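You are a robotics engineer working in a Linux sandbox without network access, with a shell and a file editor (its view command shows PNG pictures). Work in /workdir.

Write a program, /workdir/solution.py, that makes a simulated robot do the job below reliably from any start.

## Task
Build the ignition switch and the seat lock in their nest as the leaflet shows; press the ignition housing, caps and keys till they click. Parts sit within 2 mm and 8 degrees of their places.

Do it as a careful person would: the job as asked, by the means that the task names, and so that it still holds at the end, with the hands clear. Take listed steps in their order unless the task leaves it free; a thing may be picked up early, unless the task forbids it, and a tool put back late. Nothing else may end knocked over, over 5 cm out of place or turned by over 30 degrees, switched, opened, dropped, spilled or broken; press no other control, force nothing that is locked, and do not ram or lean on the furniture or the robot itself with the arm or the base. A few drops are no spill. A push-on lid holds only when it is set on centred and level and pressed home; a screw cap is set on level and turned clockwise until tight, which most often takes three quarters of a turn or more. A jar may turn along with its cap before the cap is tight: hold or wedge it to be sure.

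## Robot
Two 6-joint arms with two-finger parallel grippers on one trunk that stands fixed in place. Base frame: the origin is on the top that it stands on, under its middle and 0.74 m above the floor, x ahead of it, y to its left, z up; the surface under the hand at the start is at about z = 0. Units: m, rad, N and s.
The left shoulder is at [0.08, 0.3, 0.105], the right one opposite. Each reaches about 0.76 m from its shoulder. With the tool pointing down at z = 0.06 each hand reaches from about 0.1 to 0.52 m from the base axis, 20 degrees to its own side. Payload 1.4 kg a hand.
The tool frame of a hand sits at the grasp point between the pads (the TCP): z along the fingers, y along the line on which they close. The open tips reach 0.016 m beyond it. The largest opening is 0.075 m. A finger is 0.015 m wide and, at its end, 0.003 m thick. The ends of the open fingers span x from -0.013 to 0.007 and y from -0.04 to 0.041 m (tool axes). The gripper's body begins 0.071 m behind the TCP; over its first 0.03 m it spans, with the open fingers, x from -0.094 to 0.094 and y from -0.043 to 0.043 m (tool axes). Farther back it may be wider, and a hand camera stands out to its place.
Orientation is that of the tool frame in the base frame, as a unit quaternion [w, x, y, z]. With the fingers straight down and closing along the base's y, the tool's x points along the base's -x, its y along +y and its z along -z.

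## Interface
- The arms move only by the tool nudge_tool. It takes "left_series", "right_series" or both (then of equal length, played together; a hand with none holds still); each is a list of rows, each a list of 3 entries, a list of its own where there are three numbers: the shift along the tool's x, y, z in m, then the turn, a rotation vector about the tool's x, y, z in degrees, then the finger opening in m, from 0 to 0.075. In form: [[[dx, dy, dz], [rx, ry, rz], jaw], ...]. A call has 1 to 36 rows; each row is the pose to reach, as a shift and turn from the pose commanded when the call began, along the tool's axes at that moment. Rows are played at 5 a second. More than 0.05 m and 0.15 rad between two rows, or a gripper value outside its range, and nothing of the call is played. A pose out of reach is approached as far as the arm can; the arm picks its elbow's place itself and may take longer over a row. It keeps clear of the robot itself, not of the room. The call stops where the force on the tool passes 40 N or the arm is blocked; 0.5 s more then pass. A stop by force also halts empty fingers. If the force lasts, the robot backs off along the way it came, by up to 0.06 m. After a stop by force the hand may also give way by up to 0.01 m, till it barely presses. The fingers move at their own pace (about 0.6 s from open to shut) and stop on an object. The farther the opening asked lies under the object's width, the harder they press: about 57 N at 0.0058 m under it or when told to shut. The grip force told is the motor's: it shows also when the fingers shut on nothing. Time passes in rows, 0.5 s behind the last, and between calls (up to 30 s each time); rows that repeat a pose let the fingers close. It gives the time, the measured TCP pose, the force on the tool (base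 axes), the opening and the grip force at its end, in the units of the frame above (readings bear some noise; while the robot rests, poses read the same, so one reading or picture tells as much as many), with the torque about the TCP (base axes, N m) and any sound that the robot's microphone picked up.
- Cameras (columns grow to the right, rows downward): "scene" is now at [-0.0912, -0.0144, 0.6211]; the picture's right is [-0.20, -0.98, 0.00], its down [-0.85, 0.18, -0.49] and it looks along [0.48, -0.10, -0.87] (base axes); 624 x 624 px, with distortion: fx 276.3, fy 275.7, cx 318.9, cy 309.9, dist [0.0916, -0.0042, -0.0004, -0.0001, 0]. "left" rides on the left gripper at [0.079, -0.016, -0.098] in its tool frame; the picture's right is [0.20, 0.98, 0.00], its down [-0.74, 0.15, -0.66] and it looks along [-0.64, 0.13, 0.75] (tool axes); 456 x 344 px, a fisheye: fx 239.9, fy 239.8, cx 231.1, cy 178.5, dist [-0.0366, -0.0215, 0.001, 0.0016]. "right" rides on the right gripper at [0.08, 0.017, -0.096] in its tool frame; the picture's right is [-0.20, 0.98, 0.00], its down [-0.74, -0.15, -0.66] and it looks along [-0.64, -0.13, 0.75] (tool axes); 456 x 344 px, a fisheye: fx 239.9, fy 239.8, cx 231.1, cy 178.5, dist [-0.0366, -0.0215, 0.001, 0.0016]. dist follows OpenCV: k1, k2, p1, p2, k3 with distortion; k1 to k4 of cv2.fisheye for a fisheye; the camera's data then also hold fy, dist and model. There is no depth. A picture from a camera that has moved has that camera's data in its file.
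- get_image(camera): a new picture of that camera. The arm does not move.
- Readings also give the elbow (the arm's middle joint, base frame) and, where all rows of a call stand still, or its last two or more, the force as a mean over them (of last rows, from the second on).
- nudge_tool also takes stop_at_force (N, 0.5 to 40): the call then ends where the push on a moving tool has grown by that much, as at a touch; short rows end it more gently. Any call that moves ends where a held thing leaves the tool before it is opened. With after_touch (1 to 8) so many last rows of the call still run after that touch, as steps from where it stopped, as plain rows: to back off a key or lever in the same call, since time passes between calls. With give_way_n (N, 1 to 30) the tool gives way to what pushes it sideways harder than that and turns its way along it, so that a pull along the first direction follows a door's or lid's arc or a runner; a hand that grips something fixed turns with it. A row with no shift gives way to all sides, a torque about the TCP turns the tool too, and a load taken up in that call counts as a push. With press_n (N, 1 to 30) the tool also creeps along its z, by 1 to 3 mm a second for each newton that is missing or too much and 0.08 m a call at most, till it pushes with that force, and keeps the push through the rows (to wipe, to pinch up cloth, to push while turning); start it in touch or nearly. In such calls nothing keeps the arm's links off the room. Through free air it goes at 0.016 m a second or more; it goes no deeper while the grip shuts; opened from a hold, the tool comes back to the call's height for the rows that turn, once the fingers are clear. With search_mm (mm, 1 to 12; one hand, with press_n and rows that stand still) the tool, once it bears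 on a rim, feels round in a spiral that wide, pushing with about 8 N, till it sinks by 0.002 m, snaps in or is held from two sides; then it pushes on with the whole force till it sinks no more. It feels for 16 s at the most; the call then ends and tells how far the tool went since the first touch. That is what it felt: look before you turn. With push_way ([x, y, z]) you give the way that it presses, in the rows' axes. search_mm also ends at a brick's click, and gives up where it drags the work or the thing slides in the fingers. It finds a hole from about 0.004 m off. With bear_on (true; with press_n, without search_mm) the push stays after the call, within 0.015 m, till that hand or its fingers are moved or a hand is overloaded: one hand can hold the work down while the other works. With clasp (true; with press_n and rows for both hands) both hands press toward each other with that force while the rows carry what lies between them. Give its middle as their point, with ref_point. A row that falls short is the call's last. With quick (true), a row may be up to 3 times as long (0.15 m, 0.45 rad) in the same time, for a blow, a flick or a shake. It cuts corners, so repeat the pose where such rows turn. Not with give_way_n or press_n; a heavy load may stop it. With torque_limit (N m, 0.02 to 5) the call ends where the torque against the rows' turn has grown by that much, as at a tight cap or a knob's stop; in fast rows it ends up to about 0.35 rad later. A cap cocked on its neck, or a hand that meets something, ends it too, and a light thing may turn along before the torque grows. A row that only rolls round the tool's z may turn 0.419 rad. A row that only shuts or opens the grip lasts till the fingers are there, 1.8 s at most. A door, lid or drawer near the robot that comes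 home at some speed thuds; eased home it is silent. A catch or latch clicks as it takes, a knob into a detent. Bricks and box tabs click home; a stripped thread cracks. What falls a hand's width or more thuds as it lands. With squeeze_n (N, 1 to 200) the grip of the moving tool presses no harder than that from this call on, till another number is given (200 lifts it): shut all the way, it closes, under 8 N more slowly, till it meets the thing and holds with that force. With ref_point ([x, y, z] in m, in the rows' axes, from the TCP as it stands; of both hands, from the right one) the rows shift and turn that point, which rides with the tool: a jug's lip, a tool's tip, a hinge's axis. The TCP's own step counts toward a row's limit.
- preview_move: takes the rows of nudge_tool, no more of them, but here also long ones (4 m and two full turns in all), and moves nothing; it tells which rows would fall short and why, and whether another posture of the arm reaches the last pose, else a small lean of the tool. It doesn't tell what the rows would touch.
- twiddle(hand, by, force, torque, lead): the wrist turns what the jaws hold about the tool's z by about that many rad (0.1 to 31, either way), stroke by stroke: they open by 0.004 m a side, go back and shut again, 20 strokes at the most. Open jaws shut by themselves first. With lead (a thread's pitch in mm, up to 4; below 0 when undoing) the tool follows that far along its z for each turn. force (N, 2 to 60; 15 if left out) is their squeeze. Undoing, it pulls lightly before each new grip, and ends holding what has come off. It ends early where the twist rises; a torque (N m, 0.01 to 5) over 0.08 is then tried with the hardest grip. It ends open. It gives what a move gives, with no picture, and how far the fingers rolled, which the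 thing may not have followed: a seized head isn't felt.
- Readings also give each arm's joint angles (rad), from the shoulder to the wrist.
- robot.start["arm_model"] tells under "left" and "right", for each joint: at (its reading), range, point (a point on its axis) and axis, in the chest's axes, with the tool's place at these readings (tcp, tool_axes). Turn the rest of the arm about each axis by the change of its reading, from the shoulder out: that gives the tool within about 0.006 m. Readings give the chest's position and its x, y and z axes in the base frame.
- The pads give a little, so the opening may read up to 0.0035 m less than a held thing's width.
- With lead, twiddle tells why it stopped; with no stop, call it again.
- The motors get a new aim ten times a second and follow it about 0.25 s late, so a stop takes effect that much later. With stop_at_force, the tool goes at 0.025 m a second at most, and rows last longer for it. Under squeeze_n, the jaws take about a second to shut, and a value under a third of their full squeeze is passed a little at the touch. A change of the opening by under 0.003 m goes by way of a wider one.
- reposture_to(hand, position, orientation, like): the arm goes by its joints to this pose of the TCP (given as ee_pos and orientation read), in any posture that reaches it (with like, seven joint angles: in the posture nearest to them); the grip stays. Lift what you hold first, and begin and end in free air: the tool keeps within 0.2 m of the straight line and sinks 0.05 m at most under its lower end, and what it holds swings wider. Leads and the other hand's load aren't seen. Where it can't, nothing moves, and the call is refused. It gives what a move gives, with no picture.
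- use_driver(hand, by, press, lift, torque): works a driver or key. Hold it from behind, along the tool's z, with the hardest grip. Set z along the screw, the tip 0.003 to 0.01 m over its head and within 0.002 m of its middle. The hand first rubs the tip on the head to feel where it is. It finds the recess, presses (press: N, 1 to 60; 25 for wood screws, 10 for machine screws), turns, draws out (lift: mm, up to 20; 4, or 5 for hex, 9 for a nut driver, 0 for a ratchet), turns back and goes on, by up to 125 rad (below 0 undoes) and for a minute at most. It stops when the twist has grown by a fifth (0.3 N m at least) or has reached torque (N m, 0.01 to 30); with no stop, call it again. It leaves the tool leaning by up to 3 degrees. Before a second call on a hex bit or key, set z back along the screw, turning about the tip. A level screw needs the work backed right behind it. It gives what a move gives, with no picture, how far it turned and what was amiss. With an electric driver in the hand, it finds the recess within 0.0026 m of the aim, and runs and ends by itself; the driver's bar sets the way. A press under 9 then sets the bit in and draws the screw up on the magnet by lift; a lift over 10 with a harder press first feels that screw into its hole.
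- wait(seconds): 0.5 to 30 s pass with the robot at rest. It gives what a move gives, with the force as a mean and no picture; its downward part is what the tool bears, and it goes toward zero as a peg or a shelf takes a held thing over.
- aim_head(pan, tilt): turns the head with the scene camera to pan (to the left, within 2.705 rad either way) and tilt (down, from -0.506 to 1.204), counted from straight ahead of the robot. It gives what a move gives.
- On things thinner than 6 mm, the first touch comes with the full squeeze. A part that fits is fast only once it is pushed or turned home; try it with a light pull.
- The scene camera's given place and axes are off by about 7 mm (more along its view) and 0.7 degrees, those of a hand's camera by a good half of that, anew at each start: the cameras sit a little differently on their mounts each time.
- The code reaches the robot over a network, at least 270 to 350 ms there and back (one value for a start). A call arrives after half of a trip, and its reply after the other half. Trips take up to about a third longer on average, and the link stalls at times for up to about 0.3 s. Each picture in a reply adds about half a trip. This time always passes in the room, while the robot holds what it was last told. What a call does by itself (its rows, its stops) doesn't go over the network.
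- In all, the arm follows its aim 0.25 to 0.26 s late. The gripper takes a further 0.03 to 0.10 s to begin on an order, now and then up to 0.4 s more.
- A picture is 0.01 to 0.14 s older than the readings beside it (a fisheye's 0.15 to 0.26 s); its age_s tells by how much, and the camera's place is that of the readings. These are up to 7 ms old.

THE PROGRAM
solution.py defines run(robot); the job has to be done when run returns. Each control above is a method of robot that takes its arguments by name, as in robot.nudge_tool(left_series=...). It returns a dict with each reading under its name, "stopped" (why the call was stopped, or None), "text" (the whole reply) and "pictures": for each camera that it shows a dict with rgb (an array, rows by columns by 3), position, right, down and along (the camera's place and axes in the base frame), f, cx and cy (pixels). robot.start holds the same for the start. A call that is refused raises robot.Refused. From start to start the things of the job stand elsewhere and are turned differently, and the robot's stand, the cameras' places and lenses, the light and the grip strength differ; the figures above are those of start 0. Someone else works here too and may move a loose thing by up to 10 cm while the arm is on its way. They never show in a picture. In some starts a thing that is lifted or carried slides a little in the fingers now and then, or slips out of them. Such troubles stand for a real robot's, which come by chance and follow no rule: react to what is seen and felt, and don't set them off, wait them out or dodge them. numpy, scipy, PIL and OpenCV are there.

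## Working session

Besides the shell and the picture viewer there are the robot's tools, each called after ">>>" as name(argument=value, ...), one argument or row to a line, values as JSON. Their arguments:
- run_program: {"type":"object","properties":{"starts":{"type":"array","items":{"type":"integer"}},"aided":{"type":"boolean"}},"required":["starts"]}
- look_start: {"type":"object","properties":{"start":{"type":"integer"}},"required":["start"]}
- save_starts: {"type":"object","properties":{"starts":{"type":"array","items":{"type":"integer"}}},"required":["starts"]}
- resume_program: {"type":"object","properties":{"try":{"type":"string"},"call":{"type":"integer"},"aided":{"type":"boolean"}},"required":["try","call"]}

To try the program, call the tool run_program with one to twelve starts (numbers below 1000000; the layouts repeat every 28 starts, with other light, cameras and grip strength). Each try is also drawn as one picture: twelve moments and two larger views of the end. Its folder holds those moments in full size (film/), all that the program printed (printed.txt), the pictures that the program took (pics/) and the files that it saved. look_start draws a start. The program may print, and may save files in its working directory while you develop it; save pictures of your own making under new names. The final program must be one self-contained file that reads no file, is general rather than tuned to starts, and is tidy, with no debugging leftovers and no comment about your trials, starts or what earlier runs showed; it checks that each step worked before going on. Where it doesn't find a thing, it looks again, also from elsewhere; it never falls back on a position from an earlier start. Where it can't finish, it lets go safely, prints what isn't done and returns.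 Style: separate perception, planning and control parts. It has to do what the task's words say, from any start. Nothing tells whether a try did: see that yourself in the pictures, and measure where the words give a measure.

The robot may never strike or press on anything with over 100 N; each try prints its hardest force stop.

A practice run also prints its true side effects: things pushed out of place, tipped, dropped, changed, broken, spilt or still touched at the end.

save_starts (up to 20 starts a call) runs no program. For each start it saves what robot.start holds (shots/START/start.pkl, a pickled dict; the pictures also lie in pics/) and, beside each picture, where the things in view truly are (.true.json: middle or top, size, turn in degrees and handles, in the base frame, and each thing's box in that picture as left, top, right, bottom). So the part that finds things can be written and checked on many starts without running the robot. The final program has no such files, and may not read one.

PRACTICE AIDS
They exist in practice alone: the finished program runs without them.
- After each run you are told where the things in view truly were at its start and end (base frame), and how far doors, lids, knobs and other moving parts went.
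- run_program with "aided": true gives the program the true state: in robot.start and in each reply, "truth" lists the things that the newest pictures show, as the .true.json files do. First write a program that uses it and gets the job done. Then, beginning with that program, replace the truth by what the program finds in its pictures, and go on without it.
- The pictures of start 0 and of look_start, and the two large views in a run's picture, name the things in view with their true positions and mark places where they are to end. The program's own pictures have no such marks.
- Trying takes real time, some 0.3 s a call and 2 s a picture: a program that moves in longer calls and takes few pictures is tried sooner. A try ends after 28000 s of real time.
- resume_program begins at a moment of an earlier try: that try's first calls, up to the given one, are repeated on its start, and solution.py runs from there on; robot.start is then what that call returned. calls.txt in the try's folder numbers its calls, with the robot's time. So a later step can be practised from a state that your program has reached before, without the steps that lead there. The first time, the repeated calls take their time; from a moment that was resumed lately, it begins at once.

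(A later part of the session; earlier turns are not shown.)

```bash
cd /workdir; cat src/h_planning.py
```

```text
# ======================================================================== planning: the job

# A part is free of what it goes into when it is depth above its home.
Step = namedtuple("Step", "name kind home depth clicks")
IGNITION, SEAT = 32 * MM, -42 * MM
STEPS = [
    Step("contact block", "contact block", shift(0, IGNITION, 6 * MM), 6 * MM, False),
    Step("ignition housing", "ignition housing", shift(0, IGNITION, 20 * MM), 11 * MM, True),
    Step("seat lock housing", "seat housing", shift(0, SEAT, 6 * MM), 6 * MM, False),
    Step("ignition barrel", "barrel", shift(0, IGNITION, 23 * MM), 26 * MM, False),
    Step("seat lock barrel", "barrel", shift(0, SEAT, 9 * MM), 26 * MM, False),
    Step("black cap", "black cap", shift(0, IGNITION, 43 * MM), 12 * MM, True),
    Step("silver cap", "silver cap", shift(0, SEAT, 30 * MM), 11 * MM, True),
    Step("ignition key", "key", shift(0, IGNITION, 30 * MM), 28 * MM, True),
    Step("seat lock key", "key", shift(0, SEAT, 16 * MM), 28 * MM, True),
]

HOVER = 45 * MM     # the hand comes down on a part, and leaves it, from this height
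SLACK = 12 * MM     # the fingers then stand so much wider than the part


def downward(point, azimuth, lean):
    """A tool pose that points down at the point, leaning so that it looks along the azimuth."""
    return frame(origin=point) @ turn(Z, azimuth) @ turn(Y, np.pi - lean)


# ======================================================================== planning: grips

# The pads close on a part over this width, in these directions (degrees), round a point (x, 0, z) of it.
Hold = namedtuple("Hold", "width azimuths x z")
ALL_ROUND = range(0, 360, 15)
HOLDS = {
    "contact block": [Hold(39, (90, 270), -4.5, 11.5), Hold(30, ALL_ROUND, 0, 11.5)],
    "ignition housing": [Hold(28, ALL_ROUND, 0, 13.5)],
    "seat housing": [Hold(22, ALL_ROUND, 0, 19)],
    "barrel": [Hold(15, ALL_ROUND, 0, 29)],
    "black cap": [Hold(28, ALL_ROUND, 0, 9)],
    "silver cap": [Hold(24, ALL_ROUND, 0, 9)],
    "key": [Hold(6, (0, 180), 0, 40), Hold(22, (90, 270), 0, 41)],
}

# Tool poses in the part's frame, each with a cost.
Grips = namedtuple("Grips", "width poses costs")


@cache
def finger_points(opening):
    """Points on the fingers' ends, and on their shanks."""
    solids = finger_shape(opening).solids
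    return (np.vstack([solid.skin(4 * MM) for solid in solids[2::3]]),
            np.vstack([solid.skin(10 * MM) for solid in solids[0::3] + solids[1::3]]))


@cache
def grips_for(kind, upright):
    """All ways to hold a part; a fallen one is also taken from the side, and with the very tips."""
    leans = range(-40, 41, 10) if upright else (*range(-60, 61, 10), -140, -130, -90, 90, 130, 140, 180)
    found = []
    for hold in HOLDS[kind]:
        width, poses, costs = hold.width * MM, [], []
        tips = finger_points(width + 1.5 * MM)[0]
        for azimuth, lean, overlap in product(hold.azimuths, leans, (4,) if upright else (4, 2, 0, -2)):
            pose = downward(np.array([hold.x, 0, hold.z]) * MM, azimuth * DEG, lean * DEG) @ shift(-MM, 0, (overlap - 16) * MM)
            if not SHAPES[kind].contains(apply(pose @ shift(z=1.5 * MM), tips)).any():
                poses.append(pose)
                costs.append(0.2 * (4 - overlap) + 0.5 * (hold is not HOLDS[kind][0]))
        found.append(Grips(width, np.array(poses), np.array(costs)))
    return found


# A part in a hand: its width, the fingers' opening on it, and its pose in the tool's frame, as taken and as last seen.
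Load = namedtuple("Load", "arm kind width opening taken held")


# ======================================================================== planning: room to move

class Terrain(Grid):
    """The height of whatever stands at a place or near it."""

    MARGINS = (2, 6, 12, 24)    # in cells

    def __init__(self, hulls, edges):
        super().__init__(MM)
        height = np.ones(self.size, np.float32)
        self.fill(height, np.array(list(product((-1, edges[1, 0]), edges[:, 1]))), 0)
        for hull in sorted(hulls, key=lambda hull: hull[:, 2].max()):
            self.fill(height, hull, hull[:, 2].max())
        self.heights = {}
        for before, margin in zip((0, *self.MARGINS), self.MARGINS):
            self.heights[margin] = height = cv2.dilate(height, self.disc(2 * MM), iterations=(margin - before) // 2)

    def room(self, poses, points, margin, floor=0.0):
        """For each pose, by how much the points clear all that lies within the margin below them."""
        rooms = [np.zeros(0)]
        for first in range(0, len(poses), 200):
            some = poses[first:first + 200].astype(np.float32)
            world = some[:, :3, :3] @ points.T.astype(np.float32) + some[:, :3, 3:]
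            rows, columns = (np.clip((world[:, k] - self.low[k]) / self.cell + 0.5, 0, self.size[k] - 1).astype(int)
                             for k in range(2))
            rooms.append((world[:, 2] - np.maximum(self.heights[margin][rows, columns], floor)).min(1))
        return np.concatenate(rooms)


class Planner:
    """Weighs poses and ways for the tools among the things on the bench."""

    BODY = np.vstack([solid.skin(18 * MM) for solid in SHAPES["gripper"].solids])

    def __init__(self, bench, arms, shunned=(), but=None):
        self.bench, self.arms, self.shunned = bench, arms, shunned
        self.hulls = bench.hulls(but) + mounting(bench.calibration)
        self.terrains = {}

    def terrain(self, arm):
        """What an arm has to keep clear of while the other one rests."""
        if arm not in self.terrains:
            others = [hull for other in self.arms if other is not arm for hull in other.hulls(other.rest)]
            low = [hull for hull in others if hull[:, 2].min() < 0.22]
            self.terrains[arm] = Terrain(self.hulls + low, self.bench.edges)
        return self.terrains[arm]

    @staticmethod
    def strain(arm, poses, margin=0.05):
        """The joint angles for tool poses, and how awkward they are; endlessly so out of reach."""
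        joints = arm.calibration.joints_for(poses, arm.stance)
        leeway = np.minimum(joints - arm.chain.low, arm.chain.high - joints).min(-1)
        elbow, roll = joints[..., 2], joints[..., 5]
        strain = 0.15 * roll ** 2 + np.maximum(0.9 - elbow, 0) + 3 * np.maximum(0.2 - leeway, 0)
        folded = np.flatnonzero((elbow > 1.9) & (leeway > margin))
        clearance = arm.chain.clearance(joints[folded])
        strain[folded] += np.where(clearance < 50 * MM, np.inf, 1.0 * (clearance < 70 * MM))
        return joints, np.where((leeway > margin) & (elbow > 0.42), strain, np.inf)

    def effort(self, arm, poses, width, lift=HOVER, travel=0.0):
        """The cost of coming down to each tool pose with the fingers round a width; endless where that cannot be."""
        joints, cost = self.strain(arm, poses)
        cost = np.where(np.isfinite(self.strain(arm, shift(z=lift) @ poses, 0.02)[1]), cost, np.inf)
        cost += 3 * np.abs(1 + poses[:, 2, 2]) ** 0.75 + 20 * poses[:, 2, 1] ** 2
        able = np.flatnonzero(np.isfinite(cost))
        cost[able] += travel * np.minimum(np.linalg.norm(joints[able] - arm.stance.joints, axis=1), 0.5)
        for pose in self.shunned:
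            unlike = ((poses[able] - pose)[:, :3] / (0.5, 0.5, 0.5, 0.03)) ** 2
            cost[able] += 2 * np.exp(-unlike.sum((1, 2)))
        tips, shanks = finger_points(width + SLACK)
        tips = np.vstack([tips, finger_points(width)[0]])
        for points, margin, least, price in ((tips, 2, 0.5 * MM, np.inf), (shanks, 6, 3 * MM, np.inf),
                                             (self.BODY, 12, 4 * MM, np.inf), (tips, 6, 0.5 * MM, 0.5),
                                             (self.BODY, 24, 10 * MM, 1)):
            able = np.flatnonzero(np.isfinite(cost))
            cost[able[self.terrain(arm).room(poses[able], points, margin) < least]] += price
        return cost

    def first_possible(self, arm, poses):
        """The first of the poses that the open hand can take, or None."""
        cost = self.effort(arm, np.array(poses), WIDE_OPEN - SLACK, lift=0)
        return next((pose for pose, price in zip(poses, cost) if np.isfinite(price)), None)

    def rest_pose(self, arm):
        """Drawn in, and turned as far outward as there is room."""
        side = 1 if arm.hand == "left" else -1
        poses = [shift(*arm.foot[:2]) @ turn(Z, side * angle * DEG) @ downward((radius, 0, 0.12), 0, 0)
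                 for angle in range(50, -31, -10) for radius in (0.2, 0.22)]
        roomy = self.terrain(arm).room(np.array(poses), self.BODY, 24) > 0
        return self.first_possible(arm, [pose for pose, fine in zip(poses, roomy) if fine] + poses)

    def calibration_poses(self, arm):
        """Poses that show the nest with all of the arm's joints at various angles."""
        outward = turn(Z, heading(-arm.foot))
        for azimuth, height, lean, tip in ((0, 110, 8, 0), (40, 85, 0, 5), (-40, 85, 0, -5), (0, 70, -5, 0), (0, 90, 20, 0)):
            pose = self.first_possible(arm, [
                outward @ downward(np.array([ahead, 0, height]) * MM, azimuth * DEG, lean * DEG) @ turn(X, tip * DEG)
                for ahead in range(20, -130, -10)])
            if pose is not None:
                yield pose

    def viewpoint(self, spot):
        """The arm and the pose from which a hand camera best shows a spot, or None."""
        poses = np.array([downward((*spot, 0), azimuth * DEG, lean * DEG) @ shift(x=aside, z=-back)
                          for azimuth in ALL_ROUND for lean in range(-10, 41, 10)
                          for aside, back in ((0.03, 0.075), (0.04, 0.1), (0.09, 0.11))])
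        best = None
        for arm in self.arms:
            eyes = (poses @ arm.calibration.mount(arm.hand))[:, :3, 3]
            cost = self.effort(arm, poses, WIDE_OPEN - SLACK, lift=0, travel=0.5)
            cost[self.terrain(arm).room(poses, finger_points(WIDE_OPEN)[0], 24, 35 * MM) < 10 * MM] = np.inf
            sights = np.tile(np.eye(4), (len(poses), 1, 1))
            sights[:, :3, 2], sights[:, :2, 3] = eyes - (*spot, 0), spot
            cost += 2 * (self.terrain(arm).room(sights, np.outer(np.linspace(0.1, 0.7, 20), Z), 12) < 0)
            cost += 15 * np.linalg.norm(sights[:, :3, 2], axis=1)
            if cost.min() < (best[0] if best else np.inf):
                best = cost.min(), arm, poses[cost.argmin()]
        return best and best[1:]

    def raised(self, arm, pose, height):
        """Joint angles for the pose raised to at least this height, leaning outward if it has to."""
        point = np.append(pose[:2, 3], max(height, pose[2, 3]))
        axis = unit(np.cross(point - arm.foot, Z))
        poses = np.array([frame(rotation(axis * lean * DEG) @ pose[:3, :3], point) for lean in range(0, 40, 4)])
        joints, strain = self.strain(arm, poses, 0.01)
        return [angles for angles, price in zip(joints, strain) if np.isfinite(price)][:1]

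    def risk(self, arm, waypoints, low):
        """How close the hand comes to things between the waypoints; low are the points of its fingers and its load."""
        room = partial(self.terrain(arm).room, arm.poses_at(arm.rows(waypoints, 0.5)))
        return sum(price * ((room(low, margin, 35 * MM) < over) | (room(self.BODY, margin) < over)).sum()
                   for margin, over, price in ((2, 3 * MM, 100), (12, 8 * MM, 10), (24, 15 * MM, 1)))

    def path(self, arm, goal, opening, load=None):
        """Rows of joint angles to a tool pose: up, across with room to spare, and down.  None if all ways are barred."""
        start, here, end = arm.pose, arm.stance.joints, arm.joints_for(goal)
        if flat_distance(start, goal) < 15 * MM and np.linalg.norm(end - here) < 0.3:
            return arm.rows([here, end])
        low = np.vstack([*finger_points(round(opening, 3)), *([apply(load.held, SHAPES[load.kind].corners)] if load else [])])
        sidesteps = [shift(*rotation(Z * angle * DEG) @ X * 0.07) @ pose for pose in (start, goal) for angle in range(0, 360, 45)]
        least, best = 300, None
        for via, height in [*product([None], (0.07, 0.09, 0.11, 0.13, 0.16)), *product(sidesteps, (0.11, 0.15))]:
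            if least < (1 if via is None else 30):
                break
            across = (self.raised(arm, start, height) or [here]) + ([] if via is None else self.raised(arm, via, height))
            across += self.raised(arm, goal, height) or [end]
            risk = self.risk(arm, across, low)
            if risk < least:
                least, best = risk, arm.rows([here, *across, end])
        return best


# ======================================================================== planning: a part's way home

# Where a part may be let go: in the nest, or on the mat for a new grip.
Place = namedtuple("Place", "pose depth in_nest cost")
Move = namedtuple("Move", "cost arm grips index place")


class Route:
    """Chooses the arm, the grip and the place for a part; by way of the mat if no grip does for both ends."""

    REGRIP = 4      # the cost of letting a part go and taking it anew

    def __init__(self, planner, step):
        self.planner, self.step = planner, step

    def homes(self):
        """A barrel drops the last bit by itself, and can be turned in its bore with a second grip."""
        _, kind, home, depth, _ = self.step
        if kind != "barrel":
            return [Place(home @ turn(Z, angle), depth, True, 0) for angle in np.arange(SYMMETRY[kind]) * 2 * np.pi / SYMMETRY[kind]]
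        return [Place(shift(z=short * MM) @ home @ turn(Z, angle * DEG), depth - short * MM, True,
                      0.1 * short + self.REGRIP * (angle % 180 > 0)) for short in (3, 7, 11, 15) for angle in ALL_ROUND]

    def stopovers(self, pose):
        """Free places on the mat, for the part as it lies or, if it can stand, turned toward upright."""
        shape, tilt = SHAPES[self.step.kind], tilt_of(pose)
        axis = unit(np.cross(pose[:3, 2], Z)) if abs(pose[2, 2]) < 0.9 else pose[:3, 1]
        turns = [0]
        if self.step.kind in ("barrel", "key"):
            turns = turns if tilt > 45 * DEG else []
        elif tilt > 45 * DEG:
            turns = [0, 70 * DEG, 80 * DEG, 90 * DEG]
        spots = [np.array(spot) for spot in product(np.arange(-0.2, 0.16, 0.05), np.arange(-0.35, 0.36, 0.05))]
        ground = Terrain(self.planner.hulls, self.planner.bench.edges)
        ring = Cone(None, 0, 1, 35).corners
        spots = [spot for spot, room in zip(spots, ground.room(np.array([shift(*spot) for spot in spots]), ring, 24)) if room >= 0]
        chance = np.random.default_rng(0)
        return [Place(resting(shape, turn(Z, chance.uniform(0, 2 * np.pi)) @ turn(axis, angle) @ frame(pose[:3, :3]), spot),
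                      0, False, self.REGRIP + 0.3 * abs(wrap(angle, np.pi / 2)) / (10 * DEG))
                for spot in spots for angle in turns for _ in range(4 // len(turns))]

    def takes(self, pose, travel=0.0):
        """The cost of each grip on a part at this pose, for each arm."""
        for arm, grips in product(self.planner.arms, grips_for(self.step.kind, tilt_of(pose) < 25 * DEG)):
            tools, costs = pose @ grips.poses, np.full(len(grips.poses), np.inf)
            fair = (tools[:, 2, 2] < -0.6) & (np.abs(tools[:, 2, 1]) < 0.2)
            costs[fair] = grips.costs[fair] + self.planner.effort(arm, tools[fair], grips.width, travel=travel)
            yield arm, grips._replace(costs=costs)

    def cheapest(self, takes, places, best=Move(np.inf, *[None] * 4)):
        for place in sorted(places, key=lambda place: place.cost):
            for arm, grips in takes:
                hopeful = np.flatnonzero(grips.costs + place.cost < best.cost)
                if not len(hopeful):
                    continue
                tools = place.pose @ grips.poses[hopeful]
                lift = place.depth + 14 * MM
                costs = grips.costs[hopeful] + place.cost + self.planner.effort(arm, tools, grips.width, lift)
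                if costs.min() < best.cost and not place.in_nest:
                    costs += self.onward(place.pose)
                if costs.min() < best.cost:
                    best = Move(costs.min(), arm, grips, hopeful[costs.argmin()], place)
        return best

    def onward(self, pose):
        """What it costs to bring a part home from where it settles when it is let go at this pose."""
        shape, tilt = SHAPES[self.step.kind], tilt_of(pose)
        if self.step.kind not in ("barrel", "key"):
            settling = turn(unit(np.cross(pose[:3, 2], Z)), wrap(tilt, np.pi / 2))
            pose = resting(shape, settling @ frame(pose[:3, :3]), apply(pose, shape.middle)[:2])
        takes = list(self.takes(pose))
        least = min(grips.costs.min() for _, grips in takes)
        return self.cheapest(takes, self.homes(), Move(least + 3 * self.REGRIP + 4 * tilt, *[None] * 4)).cost

    def best(self, takes, pose):
        move = self.cheapest(takes, self.homes())
        if move.cost > 2 * self.REGRIP and any(np.isfinite(grips.costs).any() for _, grips in takes):
            move = self.cheapest(takes, self.stopovers(pose), move)
        return move

    def pick(self, part):
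        return self.best(list(self.takes(part.pose, travel=1.0)), part.pose)

    def put(self, load):
        grips = Grips(load.width, inverse(load.held)[None], np.zeros(1))
        return self.best([(load.arm, grips)], load.arm.pose @ load.held).place
```

```bash
cd /workdir; cat src/i_control.py src/c_models.py; cat dev/w.py
```

```text
# ======================================================================== control: the robot

class Trouble(Exception):
    """A step did not go as it should."""


class Arm:
    """Moves one tool to poses in the world, making up for the friction in its joints."""

    BAND = np.array([4.5, 11, 11, 8, 7, 7.5]) * 1e-3    # how far a joint trails its aim
    PLAY = 0.003                                        # the turn that takes up a joint's play
    ROW = np.array([35 * MM, 0.12])                     # the longest step between two rows

    def __init__(self, rig, chain):
        self.rig, self.calibration, self.chain, self.hand = rig, rig.calibration, chain, chain.hand
        self.stance = Stance(self.hand, chain.read(rig.reply), np.zeros(6))
        self.rest = self.stance.joints
        self.commanded = read_pose(rig.reply, self.hand)
        self.trim = np.zeros(6)
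        self.jaw = min(self.opening, WIDE_OPEN)

    @property
    def pose(self):
        return self.calibration.tool(self.stance)

    @property
    def foot(self):
        return apply(self.calibration.footing(self.hand), self.chain.points[0]) * (1, 1, 0)

    @property
    def opening(self):
        return max(0.0, self.rig.reply[f"{self.hand}_opening"])

    @property
    def resting(self):
        return np.abs(self.stance.joints - self.rest).max() < 0.05

    def poses_at(self, rows):
        return self.calibration.footing(self.hand) @ self.chain.pose(rows + self.calibration.joint_errors(self.stance))

    def hulls(self, joints, margin=0):
        return [apply(self.calibration.stand, hull) for hull in self.chain.hulls(joints, margin)]

    def joints_for(self, pose):
        joints = self.calibration.joints_for(pose, self.stance)
        if not np.isfinite(joints).all():
            raise Trouble(f"the {self.hand} arm cannot reach its aim")
        return joints

    def rows(self, waypoints, pace=1.0):
        """Joint angles that lead straight from each waypoint to the next, and linger there."""
        rows = []
        for start, goal in zip(waypoints, waypoints[1:]):
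            poses = self.chain.pose(np.linspace(start, goal, 7))
            steps = np.array([untwist(inverse(a) @ b) for a, b in zip(poses, poses[1:])])
            length = (6 * np.linalg.norm(steps.reshape(-1, 2, 3), axis=2) / self.ROW).max() / pace
            if length > 0.01:
                rows += list(np.linspace(start, goal, int(length) + 2)[1:]) + [goal]
        return rows or waypoints[-1:]

    def note(self, reply):
        joints = self.chain.read(reply)
        sides = np.clip(self.stance.sides + (joints - self.stance.joints) / self.PLAY, -1, 1)
        self.stance = Stance(self.hand, joints, sides)

    def play(self, aims, jaw=None, **options):
        """Sends the tool through poses of the base frame.  Only a call that presses may be stopped."""
        self.jaw = self.jaw if jaw is None else min(jaw, WIDE_OPEN)
        aims = [pose for a, b in zip([self.commanded] + aims, aims) for pose in between(a, b, 45 * MM, 0.14)]
        for first in range(0, len(aims), 36):
            batch = aims[first:first + 36]
            steps = [untwist(inverse(self.commanded) @ aim) for aim in batch]
            rows = [[list(step[:3]), list(step[3:] / DEG), self.jaw] for step in steps]
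            reply = self.rig.call("nudge_tool", **{f"{self.hand}_series": rows}, **options)
            self.commanded = batch[-1]
            short = any("out of reach" in name for name in reply)
            if reply["stopped"] or short:
                self.commanded, self.trim = read_pose(reply, self.hand), np.zeros(6)
                if "press_n" not in options:
                    raise Trouble(reply["stopped"] or f"the {self.hand} arm fell short")
        return reply

    def follow(self, path, jaw=None):
        """Goes through rows of joint angles, each joint's aim running ahead by its friction."""
        aim = self.chain.solve(self.commanded)
        aim = np.where(np.isfinite(aim), aim, self.stance.joints) - self.trim
        last, sides, aims = self.stance.joints.copy(), self.stance.sides.copy(), []
        for joints in path:
            moving = np.abs(joints - last) > 0.0015
            aim = np.where(moving, joints + np.sign(joints - last) * self.BAND, aim)
            sides = np.where(moving, np.clip(sides + (joints - last) / self.PLAY, -1, 1), sides)
            last = np.where(moving, joints, last)
            aims.append(self.chain.pose(np.clip(aim + self.trim, self.chain.low, self.chain.high)))
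        self.play(aims, jaw)
        self.stance = self.stance._replace(sides=sides)

    def line(self, pose, step):
        """Goes straight to a pose, by this much a row."""
        path = [self.joints_for(stop) for stop in between(self.pose, pose, step, self.ROW[1])]
        self.follow(path + path[-1:])

    def rise(self, height):
        """Goes straight up by the height, or as far as the arm reaches."""
        for share in (1, 0.8, 0.6, 0.4, 0.2):
            goal = shift(z=height * share) @ self.pose
            joints = self.calibration.joints_for(goal, self.stance)
            if ((joints > self.chain.low) & (joints < self.chain.high)).all() and joints[2] > 0.3:
                return self.line(goal, 12 * MM)

    def miss(self, pose, point):
        """How far the tool is from a pose, judged at one of its points; height and turn count less."""
        offset = apply(self.pose, point) - apply(pose, point)
        askew = np.linalg.norm(rotvec(self.pose[:3, :3].T @ pose[:3, :3]))
        return max(np.linalg.norm(offset * (1, 1, 0.5)), askew / 25)

    def settle(self, pose, point, tolerance, tries):
        """Comes down to a pose from just above it, until it misses by less than the tolerance."""
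        for _ in range(tries):
            goal = self.joints_for(pose)
            back = self.joints_for(shift(z=8 * MM) @ pose) - goal
            back[[0, 4, 5]] = 0
            back = np.where(back < 0, -1, 1) * np.maximum(np.abs(back), 0.008)
            self.follow(self.rows([self.stance.joints, goal + back]) + [goal + back / 2, goal, goal])
            self.trim += 0.5 * np.clip(goal - self.stance.joints, -0.02, 0.02)
            if self.miss(pose, point) < tolerance:
                break

    def press(self, force, rows, **options):
        """Presses straight down."""
        down = self.commanded[:3, :3].T @ self.calibration.footing(self.hand)[:3, :3].T @ -Z
        self.play([self.commanded] * rows, press_n=force, push_way=list(down), **options)

    def relax(self):
        """Takes the aim back to where the tool is, so that it no longer presses."""
        reply = self.rig.reply
        self.rig.call("reposture_to", hand=self.hand, position=list(reply[f"{self.hand}_ee_pos"]),
                      orientation=list(reply[f"{self.hand}_orientation"]), like=list(reply[f"{self.hand}_joint angles"]))
        self.commanded, self.trim = read_pose(reply, self.hand), np.zeros(6)

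    def set_jaw(self, opening):
        self.play([self.commanded] * 2, opening)


class Rig:
    """The robot: its latest readings, its arms and its cameras."""

    def __init__(self, robot):
        self.robot, self.reply = robot, robot.start
        chains = {hand: Chain(robot.start, hand) for hand in HANDS}
        mounts = {hand: inverse(read_pose(robot.start, hand)) @ View(robot.start["pictures"][hand]).pose for hand in HANDS}
        self.calibration = Calibration(chains, mounts, np.eye(4))
        self.arms = [Arm(self, chains[hand]) for hand in HANDS]
        self.clicks = 0

    def call(self, name, **arguments):
        try:
            self.reply = getattr(self.robot, name)(**arguments)
        except self.robot.Refused as refusal:
            raise Trouble(f"{name} was refused: {refusal}") from refusal
        self.clicks += "snap" in (self.reply.get("heard") or "")
        for arm in self.arms:
            arm.note(self.reply)
        return self.reply

    def picture(self, camera):
        return self.robot.get_image(camera=camera)["pictures"][camera]

    def hulls(self, but=None):
        """What of the robot may show in a picture."""
        arms = [hull for arm in self.arms if arm is not but for hull in arm.hulls(arm.stance.joints, 15)]
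        return mounting(self.calibration, 12) + arms

    def scene_view(self, picture):
        view = View(picture)
        view.pose, view.robot = self.calibration.stand @ view.pose, self.hulls()
        return view

    def hand_view(self, arm):
        view = View(self.picture(arm.hand))
        view.stance, view.opening = arm.stance, arm.opening
        self.calibration.place(view)
        view.robot = self.hulls(but=arm) + hulls_of(view.fingers)
        return view
BLACK = Paint((-0.21, 0.0), (-0.23, 0.0))
HOLLOW = Paint((-0.24, -0.04), (-0.27, -0.05))
FINGER = Paint((-0.38, 0.0), (-0.41, 0.07))
SLATE = Paint((-0.23, 0.0), (-0.15, 0.09))
CREAM = Paint((0.03, 0.34), (0.41, 0.83))
POCKET = Paint((0.0, 0.3), (-0.13, 0.12))
LABEL = Paint((0.13, 0.44), (0.14, 0.51))
SLOT = Paint((-0.04, 0.22), (0.01, 0.29))
STEEL = Paint((0.0, 0.1), (0.2, 0.35))
ZINC = Paint((0.0, 0.04), (0.1, 0.19))
BORE = Paint((-0.15, 0.0), (-0.2, -0.03))
GLINT = Paint((-0.08, 0.05), (0.28, 0.3))
CHROME = Paint((-0.06, 0.0), (0.02, 0.25))
GREASED = Paint((-0.17, 0.0), (-0.05, 0.34))
BLUE = Paint((-0.15, -0.44), (-0.08, -0.2))


def finger_shape(opening):
    """Both fingers in the tool's frame."""
    # z, the back and the front along x, the inner and the outer face along y
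    sections = [(-66, -50, 7.4, 3.1, 24), (-47.3, -47.2, 7.4, 3.1, 21.9), (-7, -23.7, 7, 0.3, 6.4), (16, -4.7, 7, 0, 3)]
    solids = []
    for side in (1, -1):
        levels = [(z, back, front, *sorted(side * (opening / MM / 2 + y) for y in faces))
                  for z, back, front, *faces in sections]
        solids += [Wedge(FINGER, a, b) for a, b in zip(levels, levels[1:])]
    return Shape(solids)


def nest_shape():
    return Shape([
        block(SLATE, 0, 6.1, 42.2, 88.2), block(CREAM, 6.1, 12, 30, 70),
        block(LABEL, 6.1, 6.25, 4.9, 23.4, x=-36.1, y=32), block(LABEL, 6.1, 6.25, 4.9, 17.2, x=-36.1, y=-42),
        Cone(POCKET, 6.15, 12.01, 15.5, y=32, cut=True), block(POCKET, 6.15, 12.01, 12.3, 6.6, x=-12.3, y=32, cut=True),
        Cone(POCKET, 6.15, 12.01, 11.5, y=-42, cut=True), block(POCKET, 6.15, 12.01, 8.8, 4.6, x=8.8, y=-42, cut=True),
        Cone(STEEL, 12, 29.7, 2.3, y=10), Cone(STEEL, 12, 29.7, 2.3, y=54)])


def screws(level, x, y):
    return [Cone(STEEL, level, level + 1.8, 4.3, 3, x=a * x, y=b * y) for a, b in product((-1, 1), repeat=2)]


def rack_solids(height):
    return [block(SLATE, 0, 3, 17.2, 53.1), block(CREAM, 3, height, 17.1, 38.2)] + screws(3, 10, 46.2)


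def bevelled(paint, edge, z0, z1, radius, bevel):
    """A cylinder whose upper edge is broken."""
    return [Cone(paint, z0, z1 - bevel, radius), Cone(edge, z1 - bevel, z1 - 0.02, radius, radius - bevel),
            Cone(paint, z1 - 1, z1, radius - bevel - 0.02)]


def housing_solids(radius, shoulder, neck):
    return bevelled(ZINC, GLINT, 0, shoulder, radius, 0.8) + bevelled(ZINC, GLINT, shoulder, 29, neck, 0.7) + [
        Cone(BORE, 2, 29, 7, cut=True), Cone(GLINT, 27.5, 29.01, 7, 7.75, cut=True)]


def ear_solids(z0, z1, reach, radius, hole):
    return [block(ZINC, z0, z1 - 0.01, radius, reach)] + [
        solid for y in (-reach, reach)
        for solid in (Cone(ZINC, z0, z1, radius, y=y), Cone(HOLLOW, z0 - 0.1, z1 + 0.1, hole, y=y, cut=True))]


def cap_solids(paint, edge, radius, height, hole):
    return bevelled(paint, edge, 0, height, radius, 0.9) + [
        Cone(HOLLOW, -0.1, height - 3, radius - 2.6, cut=True), Cone(paint, height - 3.1, height, hole, cut=True),
        Cone(edge, height - 0.5, height + 0.01, hole, hole + 0.5, cut=True)]


def key_solids(y=0, foot=0):
    # z, half the width, half the thickness
    blade = (0, 0.8, 1), (4, 3.5, 1), (28.4, 3.5, 1)
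    bow = (28.4, 8.2, 2.5), (32.3, 11.1, 2.8), (48.5, 11.1, 2.8), (50.6, 8.6, 2.5)
    solids = []
    for paint, sections in ((STEEL, blade), (BLACK, bow)):
        levels = [(foot + z, -wide, wide, y - thick, y + thick) for z, wide, thick in sections]
        solids += [Wedge(paint, a, b) for a, b in zip(levels, levels[1:])]
    return solids


# Each part stands on z = 0 round its own z axis, and is turned as it is to sit in the nest.
SHAPES = {
    "nest": nest_shape(),
    "key holder": Shape(rack_solids(33.5) + [block(POCKET, 6, 34, 4.3, 1.3, y=y, cut=True) for y in (-21, 21)]),
    "full key holder": Shape(rack_solids(33.5) + key_solids(-21, 5.7) + key_solids(21, 5.7)),
    "barrel stand": Shape(rack_solids(18.6) + [Cone(POCKET, 3, 19, 6.9, y=y, cut=True) for y in (-21, 21)]),
    "contact block": Shape([Cone(BLACK, 0, 14, 15), block(BLACK, 0, 14.05, 12, 6, x=-12),
                            Cone(CREAM, 14, 19, 10), block(SLOT, 15.5, 20, 2.2, 4.3, cut=True)]),
    "ignition housing": Shape(housing_solids(14.05, 22, 10.7) + ear_solids(0, 5, 22, 7.3, 3.35)),
    "seat housing": Shape(housing_solids(11, 23, 9.25) + ear_solids(9.4, 11.9, 15.4, 5.35, 2.6)
                          + [block(ZINC, 0, 12.2, 4.5, 4, x=12.5)]),
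    "barrel": Shape([block(GREASED, 0, 3, 1.5, 4), Cone(GREASED, 3, 29.4, 6.2), Cone(BLUE, 29.4, 32.4, 7.5),
                     Cone(GREASED, 32.4, 34, 6.7), block(HOLLOW, 28, 35, 4, 1.27, cut=True)]),
    "black cap": Shape(cap_solids(BLACK, BLACK, 14.1, 16, 5.85)),
    "silver cap": Shape(cap_solids(CHROME, GLINT, 12.1, 15, 5.45)),
    "key": Shape(key_solids()),
    "leaflet": Shape([block(LABEL, 0, 13.5 * step, 97 - 3.9 * step, 212, x=90 + 3.9 * step) for step in range(1, 21)]),
    "gripper": Shape([block(FINGER, -101, -71, 47, 65, x=-47), block(FINGER, -125, -71, 50, 43, x=50),
                      block(FINGER, -250, -101, 45, 45, x=-44)]),
}
# dev wrapper: logs, perception snapshots and checkpoints round the real program
from y import *
import mods,rec,traceback,os,copy as _copy
from rec import Rec
_dbg=None
def log(*a):
    global _dbg
    if _dbg is None: _dbg=open('dbg.txt','w') if '/runs/' in os.getcwd() else sys.stdout
    builtins.print(*a,file=_dbg,flush=True)
rec.print=log
def both(*a): log('!!',*a)
mods.print=both
G=type('G',(),dict(robot=None,nest=None,B=None,snap=None))
def clock(): return G.B.rig.reply.get('clock',0)
def vs(kind,pose,anykind=False):
    "estimate against the truth: middle xyz mm, yaw, true tilt"
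    T=[t for t in (G.robot.truth or []) if t['name'] in KIND and (anykind or KIND[t['name']]==kind)]
    if not T or G.nest is None: return ''
    c=apply(pose,SHAPES[kind].middle); t=min(T,key=lambda t:np.linalg.norm(apply(G.nest,np.array(t['centre']))-c)); e=(c-apply(G.nest,np.array(t['centre'])))/MM
    y=wrap(heading(pose[:,0])/DEG-t['yaw']-90,360/SYMMETRY[kind])
    return '{%serr %s yaw %.0f tilt %.0f/%s}'%('' if KIND[t['name']]==kind else 'IS '+KIND[t['name']]+' ',e.round(1),y,tilt_of(pose)/DEG,t['tilt'])
def meta(v): return dict(n=v.n,stance=v.stance,opening=v.opening,robot=v.robot)
def snap(name,bench,view,args):
    args=[a._replace(arm=None) if isinstance(a,Load) else a for a in args]
    if G.snap: G.snap.write(pickle.dumps((name,bench,meta(view),args,G.robot.truth,G.nest))); G.snap.flush()
def wrapm(cls,name,after=None,before=None):
    f=getattr(cls,name)
    def g(s,*a,**k):
        try: before and before(s,*a,**k)
        except Exception as e: log('HOOK',name,repr(e))
        r=f(s,*a,**k)
        try: after and after(r,s,*a,**k)
        except Exception as e: log('HOOK',name,repr(e))
        return r
    setattr(cls,name,g)
def _n(r,s,*a): r.n=G.robot.n
wrapm(Rig,'hand_view',_n)
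for nm in ('examine','pinpoint','in_hand','in_nest','look_round'): wrapm(Bench,nm,before=lambda s,v,*a,nm=nm:snap(nm,s,v,a))
_fp=mods.fit_pose
def fp(*a,**k): G.fit=_fp(*a,**k); G.likes=(getattr(G,'likes',[])+[round(float(G.fit.likeness),2)])[-6:]; return G.fit
mods.fit_pose=fp
_cl=mods.classify
def cl(*a): G.m=_cl(*a); return G.m
mods.classify=cl
top=lambda m:' '.join('%s %.2f'%(k[:6],v.score) for k,v in sorted(m.items(),key=lambda kv:-kv[1].score)[:3])
wrapm(Bench,'examine',lambda r,s,v,sp:log('  examine #%d'%v.n,(sp/MM).round(),'d %.0f'%(np.linalg.norm(v.eye[:2]-sp)/MM),top(G.m),vs(r.kind,r.pose,True) if r else 'BLANK'))
wrapm(Bench,'pinpoint',lambda r,s,v,p:log('  pinpoint #%d'%v.n,r,G.likes[-1],vs(p.kind,p.pose)))
def true_held(k,v,pose):
    T=[t for t in (G.robot.truth or []) if t['name'] in KIND and KIND[t['name']]==k]
    if not T or G.nest is None: return ''
    c=min((apply(G.nest,np.array(t['centre'])) for t in T),key=lambda c:np.linalg.norm(c-pose[:3,3])); return (apply(inverse(v.tool),c)/MM).round(1)
def _ih(r,s,v,l):
    h,k=l.held,l.kind; z=shift(z=HOLDS[k][0].z*MM)
    log('  in hand #%d'%v.n,G.likes[-2:],'SLID' if r.taken is not l.taken else '',(adjoint(frame(h[:3,:3]))@untwist(inverse(h@z)@r.held@z)/U).round(1),vs(k,v.tool@r.held),'T',true_held(k,v,v.tool@r.held))
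wrapm(Bench,'in_hand',_ih)
wrapm(Bench,'in_nest',lambda r,s,v,k,p:log('  in nest #%d'%v.n,'%.2f vis %.2f'%(r.likeness,r.visible),(untwist(inverse(G.step.home)@r.pose)/U).round(1),vs(k,r.pose)))
wrapm(Bench,'sight_fixture',lambda r,s,v,n,*a:log('  sight',n,r,G.likes[-1],(untwist(inverse(s.fixtures[n].pose)@G.fit.pose)/U).round(1)))
wrapm(Bench,'survey',lambda r,s,v:log('survey',list(s.fixtures),len(s.cartons),(np.array(s.spots)/MM).round().astype(int).tolist()))
wrapm(Builder,'look_at',before=lambda s,sp:log(' look at',(sp/MM).round(),'%.0fs'%clock()))
wrapm(Builder,'approach',lambda r,s,st:log(' grip',r[1].arm.hand,'cost %.1f lean %.0f'%(r[1].cost,tilt_of(r[0].pose@r[1].grips.poses[r[1].index]@DOWN)/DEG),'' if r[1].place.in_nest else 'STOPOVER','%.0fs'%clock()))
wrapm(Builder,'watch_load',before=lambda s,*a:log('  opening %.1f'%(s.load.arm.opening/MM)) if len(a)==0 else None)
def where(s,p): return (untwist(inverse(p.pose)@s.load.arm.pose@s.load.held)/U).round(1) if s.load else None
wrapm(Builder,'align',lambda r,s,st:log(' aligned',where(s,r),'%.0fs'%clock()))
wrapm(Builder,'judge',lambda r,s,*a:None if r else log('!! judged not home'))
wrapm(Builder,'lower',lambda r,s,p:log('  lowered',r,where(s,p)))
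wrapm(Builder,'insert',lambda r,s,st,p:log(' inserted',r,where(s,p),'%.0fs'%clock()))
def check(s,tag):
    r=s.rig.robot; s.rig.robot=None; reply=s.rig.reply; s.rig.reply={k:v for k,v in reply.items() if k!='pictures'}
    pickle.dump((s,G.nest,r.n),open('c%d.pkl'%r.n,'wb')); s.rig.robot=r; s.rig.reply=reply; log('==',tag,'call',r.n,'%.0fs'%clock())
def _b(s,st): G.step=st; check(s,st.name)
wrapm(Builder,'build',before=_b)
def _init(r,s,robot): G.B=s
wrapm(Builder,'__init__',_init)
def begin(robot):
    G.robot=Rec(robot); G.snap=open('snap.pk','wb'); return G.robot
def run(robot):
    robot=begin(robot); T=robot.truth
    if T:
        key=max([t['centre'] for t in T if t['name']=='scooter key'],key=lambda c:c[1]); G.nest=inverse(shift(key[0]-.035,key[1]+.229,0))
    try: mods.run(robot)
    except Exception as e: log(traceback.format_exc()); builtins.print('CRASH',repr(e)[:100])
    log('END %.0fs'%clock())
def restore(robot,f):
    B,G.nest,n=pickle.load(open(f,'rb')); robot=begin(robot); B.rig.robot=robot; robot.n=n; G.B=B; return B
```

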